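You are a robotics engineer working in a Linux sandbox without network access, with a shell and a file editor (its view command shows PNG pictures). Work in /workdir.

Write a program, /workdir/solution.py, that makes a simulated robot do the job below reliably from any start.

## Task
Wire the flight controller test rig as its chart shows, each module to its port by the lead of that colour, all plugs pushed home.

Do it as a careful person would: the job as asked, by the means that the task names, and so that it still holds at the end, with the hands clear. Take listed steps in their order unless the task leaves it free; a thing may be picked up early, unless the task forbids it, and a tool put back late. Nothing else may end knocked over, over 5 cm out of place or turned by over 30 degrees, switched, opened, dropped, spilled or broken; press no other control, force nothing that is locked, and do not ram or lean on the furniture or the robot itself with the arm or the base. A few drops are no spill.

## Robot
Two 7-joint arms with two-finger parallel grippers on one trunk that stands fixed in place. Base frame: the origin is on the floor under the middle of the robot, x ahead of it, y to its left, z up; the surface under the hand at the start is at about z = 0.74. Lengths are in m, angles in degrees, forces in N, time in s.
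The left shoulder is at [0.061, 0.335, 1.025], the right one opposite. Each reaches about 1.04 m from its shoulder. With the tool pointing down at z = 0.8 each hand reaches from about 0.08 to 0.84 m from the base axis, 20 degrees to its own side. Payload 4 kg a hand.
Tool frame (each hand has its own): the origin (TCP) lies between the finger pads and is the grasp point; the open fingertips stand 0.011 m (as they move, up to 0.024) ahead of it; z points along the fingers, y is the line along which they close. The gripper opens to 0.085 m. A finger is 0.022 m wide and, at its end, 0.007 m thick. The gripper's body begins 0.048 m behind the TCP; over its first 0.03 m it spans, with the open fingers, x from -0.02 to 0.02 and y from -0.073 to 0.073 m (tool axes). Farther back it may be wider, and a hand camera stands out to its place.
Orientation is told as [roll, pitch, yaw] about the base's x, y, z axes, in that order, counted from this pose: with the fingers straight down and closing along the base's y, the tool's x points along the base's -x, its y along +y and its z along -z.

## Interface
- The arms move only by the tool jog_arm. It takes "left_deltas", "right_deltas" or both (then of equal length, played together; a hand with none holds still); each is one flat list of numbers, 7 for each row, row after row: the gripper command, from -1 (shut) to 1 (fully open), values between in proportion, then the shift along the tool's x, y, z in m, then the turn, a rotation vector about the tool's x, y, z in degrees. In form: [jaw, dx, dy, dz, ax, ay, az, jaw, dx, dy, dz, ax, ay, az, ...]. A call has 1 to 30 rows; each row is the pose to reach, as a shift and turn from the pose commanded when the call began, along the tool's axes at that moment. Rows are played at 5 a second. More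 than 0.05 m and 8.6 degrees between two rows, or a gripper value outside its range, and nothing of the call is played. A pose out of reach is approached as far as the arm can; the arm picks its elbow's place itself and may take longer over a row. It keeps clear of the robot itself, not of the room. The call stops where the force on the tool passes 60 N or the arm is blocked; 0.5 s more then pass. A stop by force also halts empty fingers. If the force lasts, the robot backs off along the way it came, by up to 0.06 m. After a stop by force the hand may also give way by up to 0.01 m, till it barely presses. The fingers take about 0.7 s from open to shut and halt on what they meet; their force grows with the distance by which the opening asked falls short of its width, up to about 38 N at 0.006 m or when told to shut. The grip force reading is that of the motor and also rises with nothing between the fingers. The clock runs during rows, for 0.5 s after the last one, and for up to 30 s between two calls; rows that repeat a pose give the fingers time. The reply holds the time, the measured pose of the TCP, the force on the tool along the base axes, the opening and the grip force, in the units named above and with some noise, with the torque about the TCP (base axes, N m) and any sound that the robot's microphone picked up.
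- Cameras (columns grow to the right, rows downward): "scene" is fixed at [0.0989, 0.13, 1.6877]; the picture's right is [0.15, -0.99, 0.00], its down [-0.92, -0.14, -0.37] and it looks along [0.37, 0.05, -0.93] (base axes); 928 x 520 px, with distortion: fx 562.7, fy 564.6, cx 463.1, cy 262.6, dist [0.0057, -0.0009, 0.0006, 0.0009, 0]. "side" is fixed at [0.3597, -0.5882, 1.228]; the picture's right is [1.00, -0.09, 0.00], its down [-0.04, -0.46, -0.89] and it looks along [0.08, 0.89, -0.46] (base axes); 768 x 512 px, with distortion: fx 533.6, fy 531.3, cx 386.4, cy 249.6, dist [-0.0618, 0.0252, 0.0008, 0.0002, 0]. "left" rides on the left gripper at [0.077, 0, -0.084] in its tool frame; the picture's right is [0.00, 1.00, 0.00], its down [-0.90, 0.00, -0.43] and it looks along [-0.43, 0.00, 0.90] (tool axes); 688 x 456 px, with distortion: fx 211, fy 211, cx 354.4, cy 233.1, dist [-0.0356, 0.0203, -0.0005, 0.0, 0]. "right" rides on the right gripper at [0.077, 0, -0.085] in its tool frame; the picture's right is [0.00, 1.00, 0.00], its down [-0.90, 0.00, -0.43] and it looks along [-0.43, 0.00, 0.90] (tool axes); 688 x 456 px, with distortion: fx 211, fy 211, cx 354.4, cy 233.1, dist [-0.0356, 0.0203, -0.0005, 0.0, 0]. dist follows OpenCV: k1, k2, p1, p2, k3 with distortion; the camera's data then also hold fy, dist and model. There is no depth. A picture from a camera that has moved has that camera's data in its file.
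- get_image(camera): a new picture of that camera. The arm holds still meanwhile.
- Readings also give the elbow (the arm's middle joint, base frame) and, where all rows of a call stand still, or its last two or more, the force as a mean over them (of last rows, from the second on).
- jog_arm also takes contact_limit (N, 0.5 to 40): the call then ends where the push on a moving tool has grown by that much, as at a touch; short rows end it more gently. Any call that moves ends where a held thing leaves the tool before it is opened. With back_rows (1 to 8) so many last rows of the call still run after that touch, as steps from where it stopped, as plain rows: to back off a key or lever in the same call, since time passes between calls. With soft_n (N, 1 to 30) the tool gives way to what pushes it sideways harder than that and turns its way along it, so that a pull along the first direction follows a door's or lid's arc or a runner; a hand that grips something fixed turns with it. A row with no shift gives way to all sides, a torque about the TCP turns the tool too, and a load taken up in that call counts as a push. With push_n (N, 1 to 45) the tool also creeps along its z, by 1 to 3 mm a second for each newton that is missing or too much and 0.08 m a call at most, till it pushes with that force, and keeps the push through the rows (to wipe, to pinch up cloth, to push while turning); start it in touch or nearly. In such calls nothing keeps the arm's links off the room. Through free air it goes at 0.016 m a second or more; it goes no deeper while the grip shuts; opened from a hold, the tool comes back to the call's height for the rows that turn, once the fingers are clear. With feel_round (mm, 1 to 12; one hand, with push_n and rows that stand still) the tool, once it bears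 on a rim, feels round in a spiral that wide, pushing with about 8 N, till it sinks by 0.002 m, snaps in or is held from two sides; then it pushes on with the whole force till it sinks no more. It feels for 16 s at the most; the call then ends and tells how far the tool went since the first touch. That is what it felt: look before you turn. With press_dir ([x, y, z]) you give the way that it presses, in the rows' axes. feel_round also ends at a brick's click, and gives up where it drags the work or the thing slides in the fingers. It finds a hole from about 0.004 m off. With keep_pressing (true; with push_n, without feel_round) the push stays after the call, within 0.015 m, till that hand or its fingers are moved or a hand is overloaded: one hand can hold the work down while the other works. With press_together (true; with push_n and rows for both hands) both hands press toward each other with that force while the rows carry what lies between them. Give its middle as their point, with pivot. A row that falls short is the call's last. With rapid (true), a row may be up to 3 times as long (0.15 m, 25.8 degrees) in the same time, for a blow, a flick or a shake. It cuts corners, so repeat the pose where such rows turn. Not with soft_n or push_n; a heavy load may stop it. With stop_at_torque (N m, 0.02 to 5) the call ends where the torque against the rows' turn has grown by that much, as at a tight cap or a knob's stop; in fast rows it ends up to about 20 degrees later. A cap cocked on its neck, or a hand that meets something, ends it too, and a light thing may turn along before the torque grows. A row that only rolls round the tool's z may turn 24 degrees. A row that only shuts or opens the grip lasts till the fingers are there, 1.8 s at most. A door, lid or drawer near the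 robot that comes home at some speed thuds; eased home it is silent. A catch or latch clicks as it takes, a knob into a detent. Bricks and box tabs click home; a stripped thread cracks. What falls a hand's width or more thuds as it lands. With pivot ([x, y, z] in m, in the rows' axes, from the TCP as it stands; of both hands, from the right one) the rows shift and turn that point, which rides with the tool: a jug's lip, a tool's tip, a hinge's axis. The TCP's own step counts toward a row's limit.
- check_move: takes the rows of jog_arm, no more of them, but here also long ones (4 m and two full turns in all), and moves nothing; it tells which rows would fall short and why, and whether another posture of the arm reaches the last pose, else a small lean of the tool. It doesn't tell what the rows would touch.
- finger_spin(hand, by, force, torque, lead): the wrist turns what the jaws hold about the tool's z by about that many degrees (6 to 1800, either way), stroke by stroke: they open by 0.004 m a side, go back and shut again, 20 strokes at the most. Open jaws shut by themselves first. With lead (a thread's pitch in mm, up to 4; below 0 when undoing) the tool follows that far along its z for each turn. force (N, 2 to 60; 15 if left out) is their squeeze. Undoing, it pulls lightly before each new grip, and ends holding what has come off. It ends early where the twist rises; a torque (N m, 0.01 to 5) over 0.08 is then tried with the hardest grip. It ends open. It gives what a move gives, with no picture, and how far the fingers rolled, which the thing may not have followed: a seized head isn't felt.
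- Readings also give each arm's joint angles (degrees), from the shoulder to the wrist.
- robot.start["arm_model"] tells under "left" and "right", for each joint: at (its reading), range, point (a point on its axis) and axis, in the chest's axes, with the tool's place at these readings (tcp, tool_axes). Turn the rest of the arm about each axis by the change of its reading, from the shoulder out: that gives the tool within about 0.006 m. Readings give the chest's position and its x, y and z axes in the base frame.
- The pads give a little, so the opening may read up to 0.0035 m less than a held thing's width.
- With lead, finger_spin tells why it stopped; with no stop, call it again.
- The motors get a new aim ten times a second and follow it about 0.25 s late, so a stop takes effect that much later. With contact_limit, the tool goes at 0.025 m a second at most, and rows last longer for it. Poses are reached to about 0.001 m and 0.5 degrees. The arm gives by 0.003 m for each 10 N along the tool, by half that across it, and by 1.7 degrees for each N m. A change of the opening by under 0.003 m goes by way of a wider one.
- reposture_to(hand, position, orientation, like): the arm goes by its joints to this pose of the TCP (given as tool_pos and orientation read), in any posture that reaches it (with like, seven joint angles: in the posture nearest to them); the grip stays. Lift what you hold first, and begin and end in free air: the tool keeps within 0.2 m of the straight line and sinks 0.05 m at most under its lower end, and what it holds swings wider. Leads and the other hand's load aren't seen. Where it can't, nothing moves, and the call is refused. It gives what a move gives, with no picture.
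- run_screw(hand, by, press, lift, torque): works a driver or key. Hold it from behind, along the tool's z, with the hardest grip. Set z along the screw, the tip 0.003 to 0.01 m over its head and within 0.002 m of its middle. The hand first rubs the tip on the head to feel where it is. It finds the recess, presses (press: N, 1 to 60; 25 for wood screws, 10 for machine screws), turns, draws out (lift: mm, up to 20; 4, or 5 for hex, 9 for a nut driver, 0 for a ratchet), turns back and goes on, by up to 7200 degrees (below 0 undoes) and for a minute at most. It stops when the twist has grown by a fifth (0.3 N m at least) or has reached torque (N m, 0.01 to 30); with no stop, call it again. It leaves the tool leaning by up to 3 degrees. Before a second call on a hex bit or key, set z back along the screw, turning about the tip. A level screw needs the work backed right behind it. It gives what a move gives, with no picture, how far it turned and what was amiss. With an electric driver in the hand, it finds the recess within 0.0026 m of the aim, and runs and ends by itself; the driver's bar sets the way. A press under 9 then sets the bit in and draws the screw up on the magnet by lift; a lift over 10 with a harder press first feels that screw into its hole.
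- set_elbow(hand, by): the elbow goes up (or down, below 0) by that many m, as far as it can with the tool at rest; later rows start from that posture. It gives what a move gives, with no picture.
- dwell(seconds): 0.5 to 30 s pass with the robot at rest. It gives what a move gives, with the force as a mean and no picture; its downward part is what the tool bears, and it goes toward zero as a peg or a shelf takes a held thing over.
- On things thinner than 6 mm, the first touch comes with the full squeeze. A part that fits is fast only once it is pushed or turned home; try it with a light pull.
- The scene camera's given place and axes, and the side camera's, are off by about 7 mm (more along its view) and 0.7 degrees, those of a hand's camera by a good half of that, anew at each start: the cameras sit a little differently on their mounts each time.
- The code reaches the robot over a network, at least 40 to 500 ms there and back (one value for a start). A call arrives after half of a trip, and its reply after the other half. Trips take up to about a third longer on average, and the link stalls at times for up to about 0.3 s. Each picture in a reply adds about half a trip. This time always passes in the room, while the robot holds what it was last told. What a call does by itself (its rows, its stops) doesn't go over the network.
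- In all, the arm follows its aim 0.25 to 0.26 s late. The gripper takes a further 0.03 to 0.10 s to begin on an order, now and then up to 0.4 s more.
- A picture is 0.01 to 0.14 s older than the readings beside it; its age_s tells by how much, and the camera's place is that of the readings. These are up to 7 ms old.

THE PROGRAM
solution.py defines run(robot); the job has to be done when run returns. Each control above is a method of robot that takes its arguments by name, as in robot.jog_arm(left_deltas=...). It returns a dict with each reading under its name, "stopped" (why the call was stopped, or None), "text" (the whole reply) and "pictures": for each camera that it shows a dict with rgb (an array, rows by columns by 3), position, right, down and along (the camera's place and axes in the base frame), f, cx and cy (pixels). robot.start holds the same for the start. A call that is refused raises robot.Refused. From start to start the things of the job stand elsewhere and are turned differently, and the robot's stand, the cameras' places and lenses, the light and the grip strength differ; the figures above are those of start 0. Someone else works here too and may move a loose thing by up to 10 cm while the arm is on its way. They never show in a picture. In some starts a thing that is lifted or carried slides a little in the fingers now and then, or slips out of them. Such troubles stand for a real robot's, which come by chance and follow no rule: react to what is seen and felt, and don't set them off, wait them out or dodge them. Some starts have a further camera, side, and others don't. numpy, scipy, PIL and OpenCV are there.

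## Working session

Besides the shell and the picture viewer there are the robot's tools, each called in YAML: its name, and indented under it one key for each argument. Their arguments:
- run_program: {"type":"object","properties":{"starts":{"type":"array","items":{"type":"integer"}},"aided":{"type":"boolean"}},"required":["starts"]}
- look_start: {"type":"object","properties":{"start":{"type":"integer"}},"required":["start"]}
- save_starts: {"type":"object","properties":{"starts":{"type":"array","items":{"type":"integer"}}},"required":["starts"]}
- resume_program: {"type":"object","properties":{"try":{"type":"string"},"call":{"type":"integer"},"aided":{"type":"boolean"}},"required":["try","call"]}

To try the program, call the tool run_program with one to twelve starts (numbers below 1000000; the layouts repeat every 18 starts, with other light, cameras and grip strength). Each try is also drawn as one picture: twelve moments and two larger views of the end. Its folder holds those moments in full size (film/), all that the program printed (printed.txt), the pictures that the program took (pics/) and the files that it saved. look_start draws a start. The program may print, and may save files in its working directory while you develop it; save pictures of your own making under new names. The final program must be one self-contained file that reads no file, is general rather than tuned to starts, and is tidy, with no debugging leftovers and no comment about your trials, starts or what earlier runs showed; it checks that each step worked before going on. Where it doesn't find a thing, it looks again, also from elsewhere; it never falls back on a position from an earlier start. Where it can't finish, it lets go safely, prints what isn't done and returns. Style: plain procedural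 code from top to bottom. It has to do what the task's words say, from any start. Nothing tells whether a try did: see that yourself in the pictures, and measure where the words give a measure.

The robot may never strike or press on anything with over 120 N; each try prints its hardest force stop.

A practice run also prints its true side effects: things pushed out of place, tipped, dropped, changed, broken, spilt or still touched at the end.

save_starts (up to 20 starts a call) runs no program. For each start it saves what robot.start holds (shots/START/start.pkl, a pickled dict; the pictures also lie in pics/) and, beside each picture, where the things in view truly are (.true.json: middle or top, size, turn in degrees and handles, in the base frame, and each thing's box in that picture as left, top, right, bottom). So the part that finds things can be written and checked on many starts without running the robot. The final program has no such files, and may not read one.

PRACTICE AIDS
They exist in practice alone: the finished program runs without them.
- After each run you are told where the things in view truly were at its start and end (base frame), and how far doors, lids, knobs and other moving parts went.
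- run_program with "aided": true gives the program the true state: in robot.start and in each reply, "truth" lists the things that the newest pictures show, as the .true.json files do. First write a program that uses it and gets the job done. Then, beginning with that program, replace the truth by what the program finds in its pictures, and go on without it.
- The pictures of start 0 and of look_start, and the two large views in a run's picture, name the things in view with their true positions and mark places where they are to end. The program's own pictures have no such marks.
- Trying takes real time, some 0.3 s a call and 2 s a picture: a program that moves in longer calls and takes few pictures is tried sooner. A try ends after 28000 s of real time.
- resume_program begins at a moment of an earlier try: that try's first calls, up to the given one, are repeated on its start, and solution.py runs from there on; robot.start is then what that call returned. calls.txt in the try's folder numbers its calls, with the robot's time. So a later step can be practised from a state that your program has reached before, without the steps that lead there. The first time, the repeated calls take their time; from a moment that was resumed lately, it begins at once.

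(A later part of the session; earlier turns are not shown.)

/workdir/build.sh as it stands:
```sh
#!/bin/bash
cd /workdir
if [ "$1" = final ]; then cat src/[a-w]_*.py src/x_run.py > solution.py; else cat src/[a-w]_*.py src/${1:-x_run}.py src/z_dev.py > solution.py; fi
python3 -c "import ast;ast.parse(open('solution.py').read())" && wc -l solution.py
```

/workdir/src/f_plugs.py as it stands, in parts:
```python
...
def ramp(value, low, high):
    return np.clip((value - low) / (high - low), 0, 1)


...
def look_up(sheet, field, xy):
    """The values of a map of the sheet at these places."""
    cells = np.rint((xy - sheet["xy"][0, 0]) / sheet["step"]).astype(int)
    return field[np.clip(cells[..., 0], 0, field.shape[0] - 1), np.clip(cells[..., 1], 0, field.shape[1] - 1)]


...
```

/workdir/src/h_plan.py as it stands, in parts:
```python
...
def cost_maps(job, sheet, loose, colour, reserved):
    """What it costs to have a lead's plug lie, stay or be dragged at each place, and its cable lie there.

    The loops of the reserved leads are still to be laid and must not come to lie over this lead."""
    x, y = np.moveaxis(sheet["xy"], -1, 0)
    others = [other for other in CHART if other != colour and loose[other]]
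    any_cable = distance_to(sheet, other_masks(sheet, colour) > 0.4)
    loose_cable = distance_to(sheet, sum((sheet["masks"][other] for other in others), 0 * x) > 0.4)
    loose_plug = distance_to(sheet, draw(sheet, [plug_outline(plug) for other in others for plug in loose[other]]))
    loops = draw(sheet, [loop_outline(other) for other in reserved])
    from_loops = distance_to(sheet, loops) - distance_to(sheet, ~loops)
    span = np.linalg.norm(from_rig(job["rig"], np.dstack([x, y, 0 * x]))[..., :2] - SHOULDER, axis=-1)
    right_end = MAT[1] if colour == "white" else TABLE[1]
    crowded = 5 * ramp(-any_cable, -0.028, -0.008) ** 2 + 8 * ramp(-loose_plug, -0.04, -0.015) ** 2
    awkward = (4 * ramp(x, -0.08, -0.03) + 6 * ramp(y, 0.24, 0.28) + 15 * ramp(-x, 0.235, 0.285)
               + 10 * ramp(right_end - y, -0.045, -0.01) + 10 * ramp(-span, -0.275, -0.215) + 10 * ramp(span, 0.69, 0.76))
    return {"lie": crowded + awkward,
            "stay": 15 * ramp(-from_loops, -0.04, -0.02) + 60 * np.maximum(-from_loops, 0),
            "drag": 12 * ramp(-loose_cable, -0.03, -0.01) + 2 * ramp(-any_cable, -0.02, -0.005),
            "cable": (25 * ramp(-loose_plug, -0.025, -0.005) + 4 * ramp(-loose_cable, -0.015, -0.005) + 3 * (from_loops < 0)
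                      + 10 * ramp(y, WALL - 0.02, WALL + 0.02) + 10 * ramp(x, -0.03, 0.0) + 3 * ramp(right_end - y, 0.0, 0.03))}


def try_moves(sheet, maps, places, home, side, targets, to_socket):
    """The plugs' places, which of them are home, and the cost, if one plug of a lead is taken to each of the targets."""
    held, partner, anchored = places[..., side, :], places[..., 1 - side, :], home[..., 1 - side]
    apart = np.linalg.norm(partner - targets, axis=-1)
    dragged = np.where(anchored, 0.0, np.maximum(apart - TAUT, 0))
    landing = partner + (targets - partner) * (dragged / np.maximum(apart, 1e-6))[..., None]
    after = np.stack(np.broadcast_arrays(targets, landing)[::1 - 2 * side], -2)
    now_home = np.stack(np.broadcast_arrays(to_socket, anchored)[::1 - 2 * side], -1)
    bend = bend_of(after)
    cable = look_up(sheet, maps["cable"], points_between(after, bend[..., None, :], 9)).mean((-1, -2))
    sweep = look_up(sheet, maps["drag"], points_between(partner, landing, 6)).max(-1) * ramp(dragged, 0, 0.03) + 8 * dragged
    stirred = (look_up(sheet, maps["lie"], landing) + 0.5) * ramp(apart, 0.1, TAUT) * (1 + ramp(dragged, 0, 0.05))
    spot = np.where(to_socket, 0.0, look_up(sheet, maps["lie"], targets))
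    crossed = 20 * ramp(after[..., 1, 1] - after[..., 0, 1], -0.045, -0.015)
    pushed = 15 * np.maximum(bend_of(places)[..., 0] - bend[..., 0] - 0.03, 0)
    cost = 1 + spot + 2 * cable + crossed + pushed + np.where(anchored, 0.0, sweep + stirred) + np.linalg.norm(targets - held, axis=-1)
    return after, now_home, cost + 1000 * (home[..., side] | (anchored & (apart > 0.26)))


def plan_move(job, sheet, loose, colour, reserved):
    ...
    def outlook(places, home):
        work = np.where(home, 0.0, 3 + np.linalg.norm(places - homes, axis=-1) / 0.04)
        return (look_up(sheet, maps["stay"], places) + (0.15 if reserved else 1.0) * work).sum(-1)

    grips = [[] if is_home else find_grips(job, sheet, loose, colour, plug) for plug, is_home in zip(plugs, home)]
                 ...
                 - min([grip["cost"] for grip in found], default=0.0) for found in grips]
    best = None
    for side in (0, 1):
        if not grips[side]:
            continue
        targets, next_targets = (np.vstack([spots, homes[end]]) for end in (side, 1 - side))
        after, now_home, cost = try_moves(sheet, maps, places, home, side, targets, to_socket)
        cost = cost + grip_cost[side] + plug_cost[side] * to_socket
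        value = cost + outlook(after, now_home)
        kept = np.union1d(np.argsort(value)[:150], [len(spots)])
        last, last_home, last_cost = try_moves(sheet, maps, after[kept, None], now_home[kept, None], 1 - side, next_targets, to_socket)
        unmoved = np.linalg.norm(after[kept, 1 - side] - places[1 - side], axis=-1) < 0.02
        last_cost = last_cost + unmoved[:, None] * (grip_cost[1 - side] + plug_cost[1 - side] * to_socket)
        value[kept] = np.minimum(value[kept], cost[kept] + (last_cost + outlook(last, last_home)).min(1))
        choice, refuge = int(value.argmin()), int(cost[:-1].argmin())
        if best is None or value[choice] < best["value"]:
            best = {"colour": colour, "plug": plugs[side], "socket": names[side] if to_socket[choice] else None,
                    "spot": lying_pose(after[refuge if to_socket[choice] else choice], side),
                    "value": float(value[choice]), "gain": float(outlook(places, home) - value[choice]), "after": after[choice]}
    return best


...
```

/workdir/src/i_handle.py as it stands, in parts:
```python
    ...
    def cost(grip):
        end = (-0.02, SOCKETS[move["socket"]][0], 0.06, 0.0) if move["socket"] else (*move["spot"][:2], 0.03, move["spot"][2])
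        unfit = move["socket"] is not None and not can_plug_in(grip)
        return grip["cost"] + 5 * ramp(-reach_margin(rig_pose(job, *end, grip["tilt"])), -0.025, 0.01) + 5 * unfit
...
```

View /workdir/tmp/m.png

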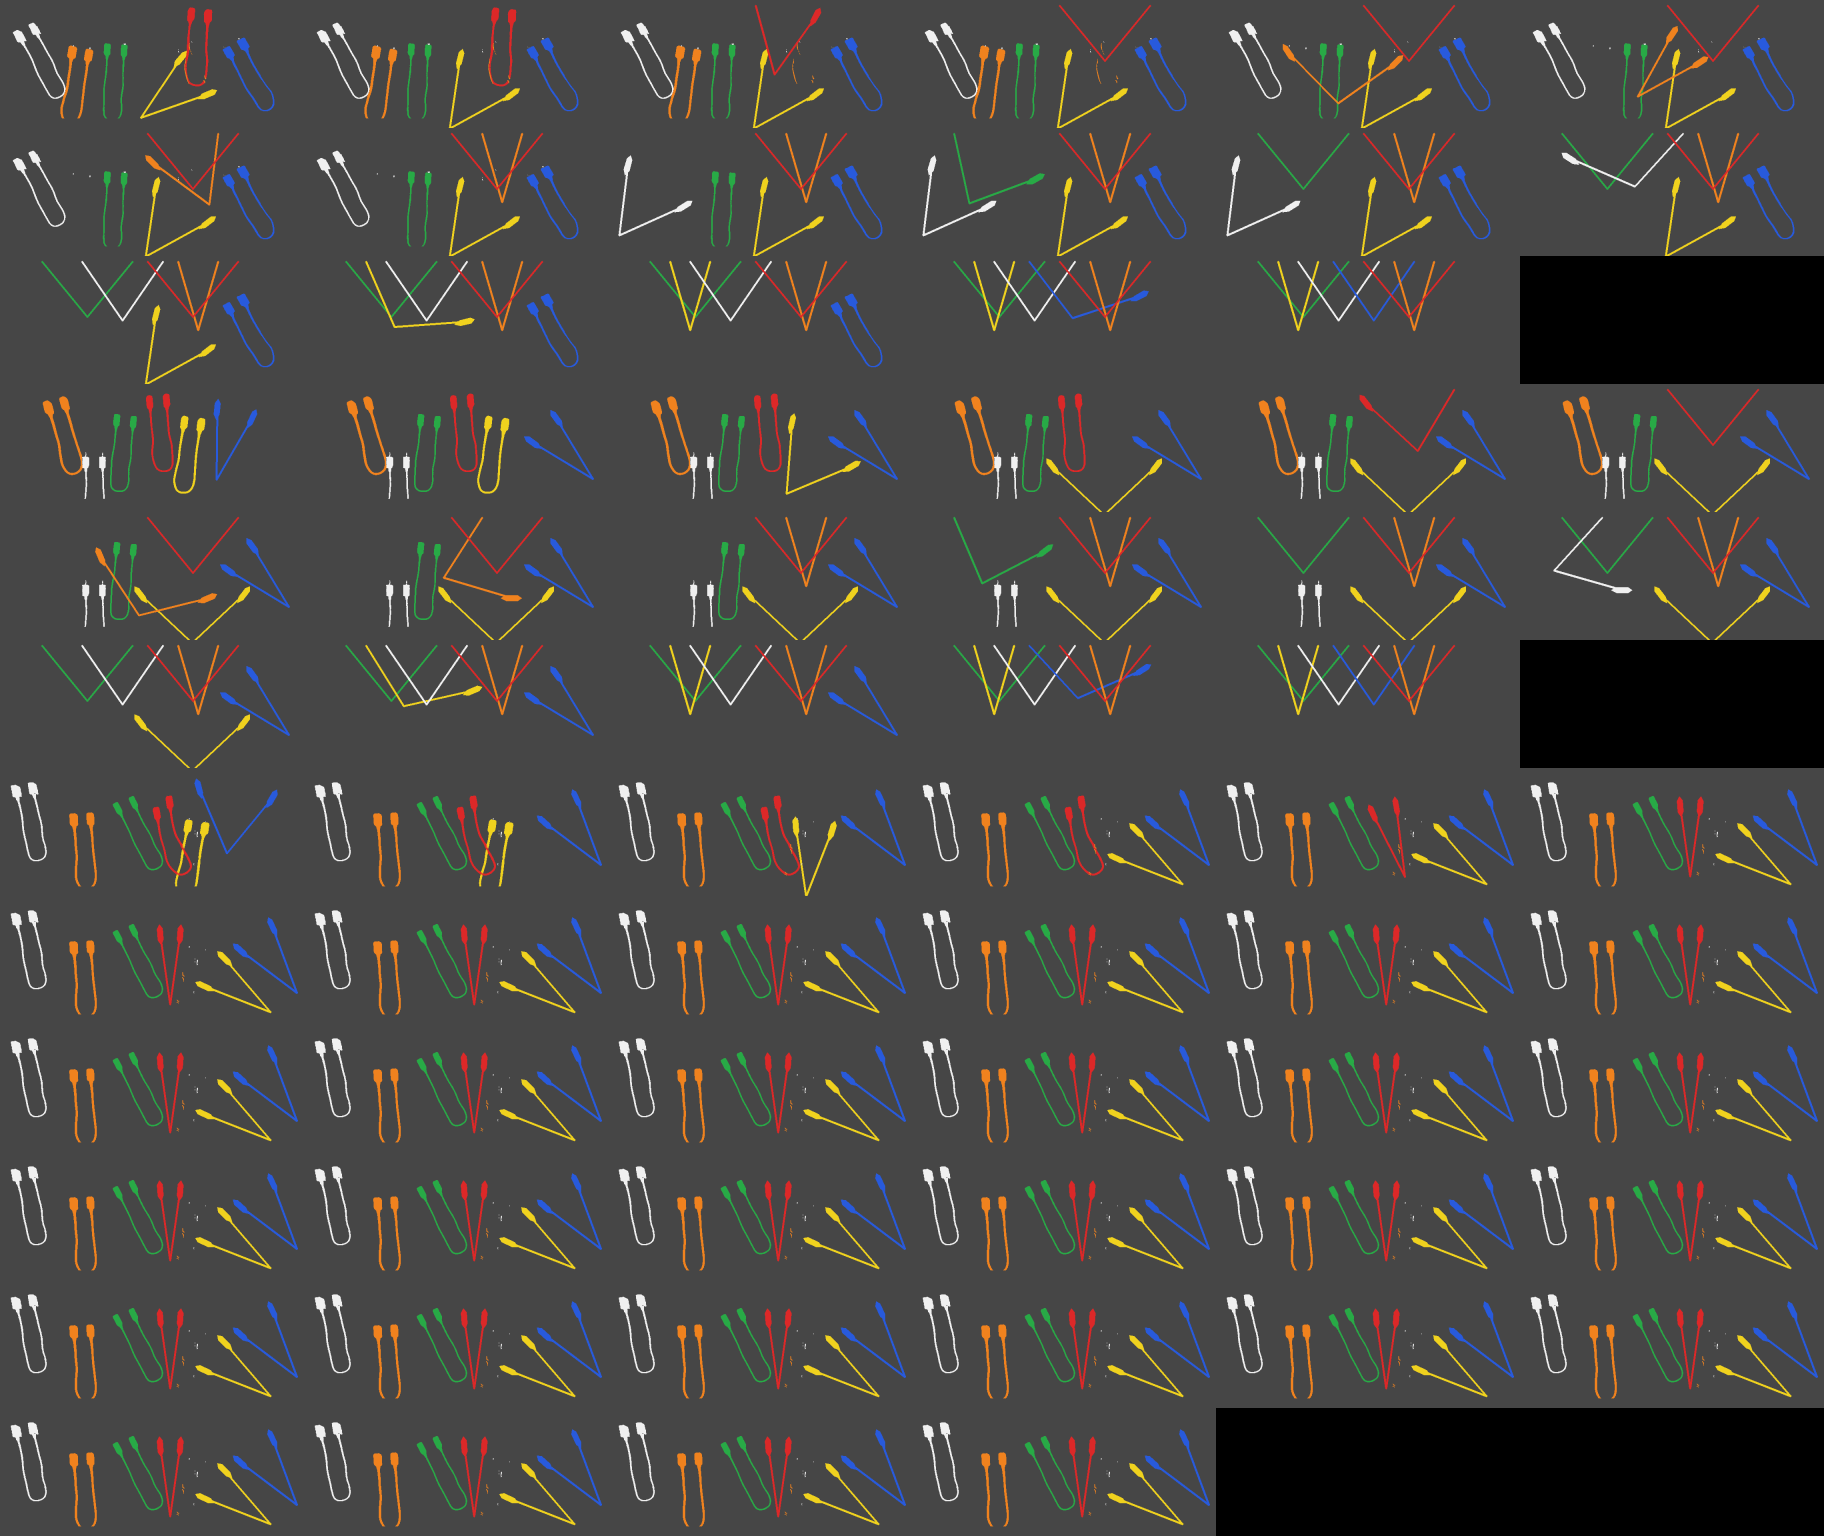

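```bash
cd /workdir; python3 - <<'E'
p='src/h_plan.py'; s=open(p).read()
s=s.replace('''            "stay": 15 * ramp(-from_loops, -0.04, -0.02) + 60 * np.maximum(-from_loops, 0),''',
'''            "stay": 15 * ramp(-from_loops, -0.04, -0.02) + 4 * ramp(-from_loops, -0.09, -0.04) + 60 * np.maximum(-from_loops, 0),''')
s=s.replace('''            "cable": (25 * ramp(-loose_plug, -0.025, -0.005) +''','''            "cable": ((30 if reserved else 12) * ramp(-loose_plug, -0.025, -0.005) +''')
s=s.replace('''    cost = 1 + spot + 2 * cable + crossed''','''    cost = 1 + spot + 2 * cable * ~now_home.all(-1) + crossed''')
s=s.replace('''        work = np.where(home, 0.0, 3 + np.linalg.norm(places - homes, axis=-1) / 0.04)
        return (look_up(sheet, maps["stay"], places) + (0.15 if reserved else 1.0) * work).sum(-1)
''','''        if reserved:
            return look_up(sheet, maps["stay"], places).sum(-1) + 12 * np.linalg.norm(places[..., 0, :] - places[..., 1, :], axis=-1)
        return np.where(home, 0.0, 5 + np.linalg.norm(places - homes, axis=-1) / 0.03).sum(-1)
''')
s=s.replace('''        value = cost + outlook(after, now_home)
''','''        refuge = int(cost[:-1].argmin())
        cost[:-1] += 1000 * (np.linalg.norm(spots - places[side], axis=-1) < 0.04)
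        value = cost + outlook(after, now_home)
''')
s=s.replace('''choice, refuge = int(value.argmin()), int(cost[:-1].argmin())''','''choice = int(value.argmin())''')
open(p,'w').write(s)
E
(python3 t15.py 0 5 & python3 t15.py 5 10; wait); ./build.sh
```

```text
008_start5 16 1.1 Y[24,1,76]:8 Y[22,-4,6]:5 RPOWE:4 RD:1 OMOTO:21 O[8,-3,46]:11 OF:1 W[24,15,-70]:10 GCOMP:4 GC:1 WE:6 WCAME:1 YRECE:4 YA:1 BB:4 BVIDE:1
008_start6 16 0.8 Y[20,-34,-53]:7 Y[22,-29,28]:3 RPOWE:4 RD:1 O[8,-16,-37]:12 OF:2 OMOTO:1 GCOMP:4 GC:1 WE:5 WCAME:1 Y[16,17,40]:26 YA:3 YRECE:1 BB:4 BVIDE:1
008_start7 18 0.8 Y[15,-32,-27]:4 Y[16,-27,28]:2 B[24,-28,-81]:9 B[24,-23,6]:4 RPOWE:4 RD:1 OMOTO:13 OF:1 W[24,14,-79]:13 GC:3 GCOMP:1 WE:13 WCAME:4 Y[8,23,38]:16 YA:2 YRECE:1 BB:4 BVIDE:1
008_start8 16 0.8 B[12,-33,-45]:4 B[16,-28,38]:2 Y[22,-29,-59]:5 Y[24,-24,28]:3 RPOWE:8 RD:2 OMOTO:16 OF:1 GC:2 GCOMP:1 WE:4 WCAME:1 YRECE:8 YA:1 BB:4 BVIDE:1
008_start9 14 0.8 Y[22,-27,-77]:12 Y[24,-22,28]:6 RPOWE:4 RD:1 OMOTO:17 OF:2 GCOMP:4 GC:1 WE:4 WCAME:1 YRECE:19 YA:1 BB:4 BVIDE:1
008_start0 16 0.8 Y[24,-23,-54]:13 Y[24,-5,22]:7 RD:4 RPOWE:1 O[8,21,-22]:23 OMOTO:9 OF:1 W[22,15,-64]:11 GC:3 GCOMP:1 WE:6 WCAME:1 YRECE:6 YA:1 BB:4 BVIDE:1
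007_start1 17 0.7 B[12,-33,-43]:5 B[16,-28,38]:2 Y[24,-30,-68]:5 Y[20,-25,-31]:3 RPOWE:4 RD:1 O[16,-17,-58]:17 OF:3 OMOTO:1 GCOMP:4 GC:1 WCAME:3 WE:1 YRECE:8 YA:1 BB:4 BVIDE:1
008_start2 19 0.7 B[8,-35,-36]:11 B[14,-30,53]:3 Y[20,-29,-38]:5 Y[24,-24,46]:2 RPOWE:3 RD:1 O[8,-15,-35]:14 OF:4 OMOTO:1 W[24,14,-80]:13 GCOMP:3 GC:1 W[16,-5,-60]:14 WCAME:3 WE:1 YRECE:11 YA:1 BB:10 BVIDE:5
007_start3 15 0.8 Y[22,1,61]:12 Y[24,-4,-28]:6 RD:5 RPOWE:1 O[8,-17,-38]:16 OF:6 OMOTO:4 GC:7 GCOMP:1 WE:4 WCAME:1 YRECE:4 YA:1 BB:4 BVIDE:1
008_start4 19 0.8 Y[24,-31,-58]:6 Y[18,-26,-37]:2 B[8,-31,-40]:9 B[12,-26,46]:7 RPOWE:4 RD:1 O[8,-16,-34]:12 OF:2 OMOTO:1 W[22,-6,-72]:7 W[20,-1,-16]:3 GC:2 GCOMP:1 WE:3 WCAME:1 YRECE:8 YA:1 BB:8 BVIDE:3
860 solution.py
```

run_program:
  starts: [0,1,2,3,5,8,10,14]
  aided: true

```text
start 0: the program ran to its end; ended at 514 s after 290 calls; force stops 0; side effects: none; picture: runs/012_start0/film.png
truly, at the start (base frame, m): green lead middle [0.319, 0.224, 0.742]; green plug middle [0.423, 0.238, 0.746], turned -94.0 degrees; green plug middle [0.421, 0.196, 0.746], turned -94.0 degrees; yellow lead middle [0.318, 0.0, 0.743]; yellow plug middle [0.404, 0.055, 0.746], turned -73.0 degrees; yellow plug middle [0.429, 0.023, 0.747], turned -72.0 degrees; white lead middle [0.371, 0.393, 0.742]; white plug middle [0.459, 0.457, 0.746], turned -65.0 degrees; white plug middle [0.477, 0.419, 0.746], turned -65.0 degrees; blue lead middle [0.337, -0.135, 0.742]; blue plug middle [0.416, -0.066, 0.746], turned -60.0 degrees; blue plug middle [0.437, -0.102, 0.746], turned -60.0 degrees; orange lead middle [0.311, 0.323, 0.742]; orange plug middle [0.418, 0.326, 0.746], turned -100.0 degrees; orange plug middle [0.41, 0.284, 0.746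], turned -100.0 degrees; red lead middle [0.405, 0.012, 0.742]
truly, at the end (base frame, m): green lead middle [0.45, 0.287, 0.758]; green plug middle [0.533, 0.4, 0.776], turned -90.0 degrees; green plug middle [0.533, 0.174, 0.776], turned -90.0 degrees; yellow lead middle [0.433, 0.3, 0.759]; yellow plug middle [0.536, 0.35, 0.776], turned -90.0 degrees; yellow plug middle [0.536, 0.25, 0.776], turned -90.0 degrees; white lead middle [0.445, 0.198, 0.757]; white plug middle [0.536, 0.3, 0.776], turned -90.0 degrees; white plug middle [0.536, 0.098, 0.776], turned -90.0 degrees; blue lead middle [0.443, 0.11, 0.762]; blue plug middle [0.532, 0.212, 0.778], turned -89.0 degrees; blue plug middle [0.533, 0.01, 0.776], turned -91.0 degrees; orange lead middle [0.433, 0.012, 0.757]; orange plug middle [0.534, 0.06, 0.777], turned -90.0 degrees; orange plug middle [0.533, -0.04, 0.775], turned -90.0 degrees; red lead middle [0.451, 0.023, 0.757]
[290] END 12 [] 0
real time 1223

start 1: the program ran to its end; ended at 511 s after 255 calls; force stops 0; side effects: none; picture: runs/012_start1/film.png
truly, at the start (base frame, m): green lead middle [0.352, 0.254, 0.742]; green plug middle [0.457, 0.264, 0.746], turned -96.0 degrees; green plug middle [0.452, 0.222, 0.746], turned -96.0 degrees; yellow lead middle [0.346, 0.089, 0.742]; yellow plug middle [0.454, 0.096, 0.746], turned -97.0 degrees; yellow plug middle [0.449, 0.054, 0.746], turned -97.0 degrees; white lead middle [0.248, 0.321, 0.74]; white plug middle [0.355, 0.341, 0.746], turned -90.0 degrees; white plug middle [0.355, 0.299, 0.746], turned -90.0 degrees; blue lead middle [0.394, -0.039, 0.742]; blue plug middle [0.486, 0.012, 0.746], turned -72.0 degrees; blue plug middle [0.498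, -0.028, 0.746], turned -72.0 degrees; orange lead middle [0.393, 0.389, 0.742]; orange plug middle [0.489, 0.435, 0.746], turned -76.0 degrees; orange plug middle [0.499, 0.394, 0.746], turned -76.0 degrees; red lead middle [0.4, 0.151, 0.742]
truly, at the end (base frame, m): green lead middle [0.45, 0.338, 0.758]; green plug middle [0.533, 0.45, 0.776], turned -89.0 degrees; green plug middle [0.533, 0.224, 0.776], turned -91.0 degrees; yellow lead middle [0.432, 0.351, 0.763]; yellow plug middle [0.536, 0.4, 0.776], turned -90.0 degrees; yellow plug middle [0.536, 0.3, 0.776], turned -90.0 degrees; white lead middle [0.268, 0.325, 0.742]; white plug middle [0.374, 0.34, 0.746], turned -88.0 degrees; white plug middle [0.373, 0.325, 0.746], turned -82.0 degrees; blue lead middle [0.444, 0.16, 0.76]; blue plug middle [0.533, 0.262, 0.776], turned -90.0 degrees; blue plug middle [0.533, 0.06, 0.776], turned -90.0 degrees; orange lead middle [0.433, 0.06, 0.758]; orange plug middle [0.534, 0.11, 0.776], turned -90.0 degrees; orange plug middle [0.534, 0.01, 0.776], turned -90.0 degrees; red lead middle [0.45, 0.073, 0.758]
[255] END 10 [] 0
real time 849

start 2: the program ran to its end; ended at 601 s after 303 calls; force stops 0; side effects: none; picture: runs/012_start2/film.png
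truly, at the start (base frame, m): green lead middle [0.411, 0.146, 0.742]; green plug middle [0.496, 0.211, 0.746], turned -63.0 degrees; green plug middle [0.511, 0.172, 0.746], turned -65.0 degrees; yellow lead middle [0.347, 0.032, 0.743]; yellow plug middle [0.455, 0.036, 0.746], turned -99.0 degrees; yellow plug middle [0.449, -0.006, 0.747], turned -99.0 degrees; white lead middle [0.44, 0.426, 0.742]; white plug middle [0.541, 0.464, 0.746], turned -81.0 degrees; white plug middle [0.548, 0.423, 0.746], turned -81.0 degrees; blue lead middle [0.443, -0.005, 0.742]; blue plug middle [0.547, 0.008, 0.746], turned -95.0 degrees; blue plug middle [0.544, -0.034, 0.746], turned -95.0 degrees; orange lead middle [0.366, 0.295, 0.742]; orange plug middle [0.469, 0.321, 0.746], turned -87.0 degrees; orange plug middle [0.471, 0.279, 0.746], turned -87.0 degrees; red lead middle [0.399, 0.071, 0.744]
truly, at the end (base frame, m): green lead middle [0.5, 0.287, 0.757]; green plug middle [0.583, 0.4, 0.776], turned -90.0 degrees; green plug middle [0.583, 0.174, 0.776], turned -90.0 degrees; yellow lead middle [0.483, 0.297, 0.758]; yellow plug middle [0.586, 0.35, 0.776], turned -90.0 degrees; yellow plug middle [0.586, 0.25, 0.776], turned -90.0 degrees; white lead middle [0.495, 0.199, 0.758]; white plug middle [0.586, 0.3, 0.776], turned -90.0 degrees; white plug middle [0.586, 0.098, 0.776], turned -90.0 degrees; blue lead middle [0.493, 0.113, 0.76]; blue plug middle [0.581, 0.211, 0.777], turned -88.0 degrees; blue plug middle [0.583, 0.01, 0.776], turned -90.0 degrees; orange lead middle [0.483, 0.012, 0.758]; orange plug middle [0.584, 0.06, 0.776], turned -90.0 degrees; orange plug middle [0.584, -0.04, 0.776], turned -90.0 degrees; red lead middle [0.501,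 0.023, 0.757]
[303] END 12 [] 0
real time 1065

start 3: the program ran to its end; ended at 429 s after 241 calls; force stops 0; side effects: none; picture: runs/012_start3/film.png
truly, at the start (base frame, m): green lead middle [0.361, 0.344, 0.743]; green plug middle [0.461, 0.314, 0.746], turned -116.0 degrees; green plug middle [0.441, 0.278, 0.746], turned -116.0 degrees; yellow lead middle [0.342, 0.092, 0.742]; yellow plug middle [0.436, 0.139, 0.746], turned -67.0 degrees; yellow plug middle [0.452, 0.101, 0.746], turned -67.0 degrees; white lead middle [0.271, 0.451, 0.742]; white plug middle [0.369, 0.498, 0.746], turned -76.0 degrees; white plug middle [0.38, 0.457, 0.746], turned -76.0 degrees; blue lead middle [0.258, 0.014, 0.741]; blue plug middle [0.35, 0.065, 0.746], turned -73.0 degrees; blue plug middle [0.362, 0.025, 0.746], turned -73.0 degrees; orange lead middle [0.332, 0.375, 0.743]; orange plug middle [0.435, 0.404, 0.746], turned -86.0 degrees; orange plug middle [0.437, 0.365, 0.747], turned -84.0 degrees; red lead middle [0.398, 0.169, 0.742]
truly, at the end (base frame, m): green lead middle [0.482, 0.363, 0.759]; green plug middle [0.532, 0.499, 0.776], turned 95.0 degrees; green plug middle [0.533, 0.274, 0.776], turned -90.0 degrees; yellow lead middle [0.255, 0.276, 0.741]; yellow plug middle [0.335, 0.205, 0.746], turned -134.0 degrees; yellow plug middle [0.321, 0.196, 0.746], turned -120.0 degrees; white lead middle [0.445, 0.298, 0.759]; white plug middle [0.536, 0.4, 0.776], turned -90.0 degrees; white plug middle [0.536, 0.198, 0.776], turned -90.0 degrees; blue lead middle [0.444, 0.212, 0.759]; blue plug middle [0.533, 0.312, 0.776], turned -90.0 degrees; blue plug middle [0.533, 0.11, 0.776], turned -90.0 degrees;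 orange lead middle [0.477, 0.248, 0.762]; orange plug middle [0.529, 0.161, 0.775], turned -93.0 degrees; orange plug middle [0.481, 0.17, 0.749], turned -132.0 degrees; red lead middle [0.452, 0.127, 0.755]
[241] END 10 ['heard: pop'] 0
real time 817

start 5: the program ran to its end; ended at 435 s after 242 calls; force stops 0; side effects: none; picture: runs/012_start5/film.png
truly, at the start (base frame, m): green lead middle [0.44, 0.318, 0.742]; green plug middle [0.545, 0.316, 0.746], turned -103.0 degrees; green plug middle [0.536, 0.275, 0.746], turned -103.0 degrees; yellow lead middle [0.43, 0.123, 0.743]; yellow plug middle [0.538, 0.117, 0.746], turned -104.0 degrees; yellow plug middle [0.529, 0.079, 0.746], turned -104.0 degrees; white lead middle [0.42, 0.495, 0.742]; white plug middle [0.508, 0.559, 0.746], turned -66.0 degrees; white plug middle [0.525, 0.52, 0.746], turned -66.0 degrees; blue lead middle [0.342, 0.027, 0.742]; blue plug middle [0.446, 0.042, 0.746], turned -94.0 degrees; blue plug middle [0.443, 0.0, 0.746], turned -94.0 degrees; orange lead middle [0.365, 0.341, 0.743]; orange plug middle [0.471, 0.346, 0.746], turned -98.0 degrees; orange plug middle [0.465, 0.304, 0.746], turned -99.0 degrees; red lead middle [0.436, 0.177, 0.743]
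truly, at the end (base frame, m): green lead middle [0.5, 0.387, 0.758]; green plug middle [0.583, 0.5, 0.776], turned -89.0 degrees; green plug middle [0.583, 0.274, 0.776], turned -91.0 degrees; yellow lead middle [0.399, 0.16, 0.749]; yellow plug middle [0.369, 0.171, 0.752], turned 94.0 degrees; yellow plug middle [0.349, 0.128, 0.746], turned -1.0 degrees; white lead middle [0.495, 0.299, 0.759]; white plug middle [0.586, 0.4, 0.776], turned -90.0 degrees; white plug middle [0.586, 0.198, 0.776], turned -90.0 degrees; blue lead middle [0.493, 0.211, 0.762]; blue plug middle [0.583, 0.312, 0.776], turned -89.0 degrees; blue plug middle [0.583, 0.11, 0.776], turned -90.0 degrees; orange lead middle [0.483, 0.112, 0.758]; orange plug middle [0.584, 0.16, 0.777], turned -90.0 degrees; orange plug middle [0.584, 0.06, 0.776], turned -90.0 degrees; red lead middle [0.5, 0.125, 0.759]
[242] END 10 [] 0
real time 859

start 8: the program ran to its end; ended at 694 s after 289 calls; force stops 0; side effects: none; picture: runs/012_start8/film.png
truly, at the start (base frame, m): green lead middle [0.425, 0.229, 0.743]; green plug middle [0.529, 0.239, 0.746], turned -97.0 degrees; green plug middle [0.525, 0.197, 0.746], turned -97.0 degrees; yellow lead middle [0.439, 0.051, 0.742]; yellow plug middle [0.544, 0.024, 0.746], turned -116.0 degrees; yellow plug middle [0.526, -0.014, 0.746], turned -116.0 degrees; white lead middle [0.438, 0.427, 0.742]; white plug middle [0.545, 0.447, 0.746], turned -90.0 degrees; white plug middle [0.544, 0.405, 0.746], turned -90.0 degrees; blue lead middle [0.483, -0.042, 0.742]; blue plug middle [0.586, -0.063, 0.746], turned -113.0 degrees; blue plug middle [0.57, -0.102, 0.746], turned -113.0 degrees; orange lead middle [0.457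, 0.294, 0.742]; orange plug middle [0.56, 0.322, 0.746], turned -86.0 degrees; orange plug middle [0.562, 0.28, 0.746], turned -86.0 degrees; red lead middle [0.499, 0.202, 0.742]
truly, at the end (base frame, m): green lead middle [0.55, 0.288, 0.758]; green plug middle [0.633, 0.4, 0.776], turned -90.0 degrees; green plug middle [0.633, 0.174, 0.776], turned -90.0 degrees; yellow lead middle [0.533, 0.301, 0.759]; yellow plug middle [0.636, 0.35, 0.776], turned -90.0 degrees; yellow plug middle [0.636, 0.25, 0.776], turned -90.0 degrees; white lead middle [0.545, 0.199, 0.757]; white plug middle [0.636, 0.3, 0.776], turned -90.0 degrees; white plug middle [0.636, 0.098, 0.776], turned -90.0 degrees; blue lead middle [0.544, 0.11, 0.76]; blue plug middle [0.632, 0.212, 0.777], turned -88.0 degrees; blue plug middle [0.633, 0.01, 0.776], turned -90.0 degrees; orange lead middle [0.533, 0.011, 0.757]; orange plug middle [0.634, 0.06, 0.776], turned -90.0 degrees; orange plug middle [0.634, -0.04, 0.776], turned -90.0 degrees; red lead middle [0.551, 0.023, 0.756]
[289] END 12 [] 0
real time 1128

start 10: the program ran to its end; ended at 488 s after 264 calls; force stops 0; side effects: none; picture: runs/012_start10/film.png
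truly, at the start (base frame, m): green lead middle [0.33, 0.249, 0.744]; green plug middle [0.429, 0.238, 0.746], turned -113.0 degrees; green plug middle [0.425, 0.194, 0.746], turned -109.0 degrees; yellow lead middle [0.284, 0.031, 0.742]; yellow plug middle [0.387, 0.05, 0.746], turned -92.0 degrees; yellow plug middle [0.395, 0.01, 0.746], turned -93.0 degrees; white lead middle [0.315, 0.42, 0.742]; white plug middle [0.423, 0.431, 0.746], turned -95.0 degrees; white plug middle [0.42, 0.39, 0.746], turned -95.0 degrees; blue lead middle [0.31, -0.121, 0.742]; blue plug middle [0.384, -0.046, 0.746], turned -56.0 degrees; blue plug middle [0.407, -0.081, 0.746], turned -56.0 degrees; orange lead middle [0.264, 0.308, 0.743]; orange plug middle [0.371, 0.324, 0.746], turned -92.0 degrees; orange plug middle [0.364, 0.28, 0.746], turned -91.0 degrees; red lead middle [0.25, 0.112, 0.742]
truly, at the end (base frame, m): green lead middle [0.36, 0.078, 0.746]; green plug middle [0.4, 0.174, 0.746], turned 159.0 degrees; green plug middle [0.414, 0.162, 0.747], turned 141.0 degrees; yellow lead middle [0.383, 0.299, 0.759]; yellow plug middle [0.486, 0.35, 0.776], turned -90.0 degrees; yellow plug middle [0.486, 0.25, 0.776], turned -90.0 degrees; white lead middle [0.395, 0.199, 0.759]; white plug middle [0.486, 0.3, 0.776], turned -90.0 degrees; white plug middle [0.486, 0.098, 0.776], turned -90.0 degrees; blue lead middle [0.393, 0.11, 0.763]; blue plug middle [0.482, 0.212, 0.777], turned -89.0 degrees; blue plug middle [0.483, 0.01, 0.776], turned -91.0 degrees; orange lead middle [0.385, 0.024, 0.759]; orange plug middle [0.484, 0.06, 0.776], turned -90.0 degrees; orange plug middle [0.484, -0.04, 0.776], turned -90.0 degrees; red lead middle [0.401, 0.022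, 0.758]
[264] END 10 [] 0
real time 1035

start 14: the program ran to its end; ended at 548 s after 298 calls; force stops 0; side effects: none; picture: runs/012_start14/film.png
truly, at the start (base frame, m): green lead middle [0.336, 0.339, 0.743]; green plug middle [0.438, 0.309, 0.746], turned -119.0 degrees; green plug middle [0.416, 0.272, 0.746], turned -117.0 degrees; yellow lead middle [0.336, 0.128, 0.742]; yellow plug middle [0.444, 0.139, 0.746], turned -95.0 degrees; yellow plug middle [0.44, 0.097, 0.746], turned -95.0 degrees; white lead middle [0.287, 0.459, 0.742]; white plug middle [0.384, 0.507, 0.746], turned -75.0 degrees; white plug middle [0.395, 0.466, 0.746], turned -75.0 degrees; blue lead middle [0.261, -0.055, 0.742]; blue plug middle [0.327, 0.027, 0.746], turned -50.0 degrees; blue plug middle [0.353, -0.006, 0.746], turned -50.0 degrees; orange lead middle [0.297, 0.328, 0.744]; orange plug middle [0.373, 0.402, 0.747], turned -57.0 degrees; orange plug middle [0.397, 0.366, 0.747], turned -57.0 degrees; red lead middle [0.357, 0.215, 0.742]
truly, at the end (base frame, m): green lead middle [0.434, 0.35, 0.767]; green plug middle [0.483, 0.5, 0.776], turned -88.0 degrees; green plug middle [0.483, 0.274, 0.776], turned -90.0 degrees; yellow lead middle [0.383, 0.4, 0.759]; yellow plug middle [0.486, 0.45, 0.776], turned -90.0 degrees; yellow plug middle [0.486, 0.35, 0.776], turned -90.0 degrees; white lead middle [0.395, 0.298, 0.76]; white plug middle [0.486, 0.4, 0.776], turned -90.0 degrees; white plug middle [0.486, 0.198, 0.776], turned -90.0 degrees; blue lead middle [0.394, 0.212, 0.762]; blue plug middle [0.483, 0.312, 0.776], turned -90.0 degrees; blue plug middle [0.483, 0.11, 0.776], turned -90.0 degrees; orange lead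 middle [0.434, 0.176, 0.769]; orange plug middle [0.484, 0.16, 0.776], turned -91.0 degrees; orange plug middle [0.484, 0.062, 0.776], turned -96.0 degrees; red lead middle [0.422, 0.147, 0.763]
[298] END 12 [] 0
real time 1399
```

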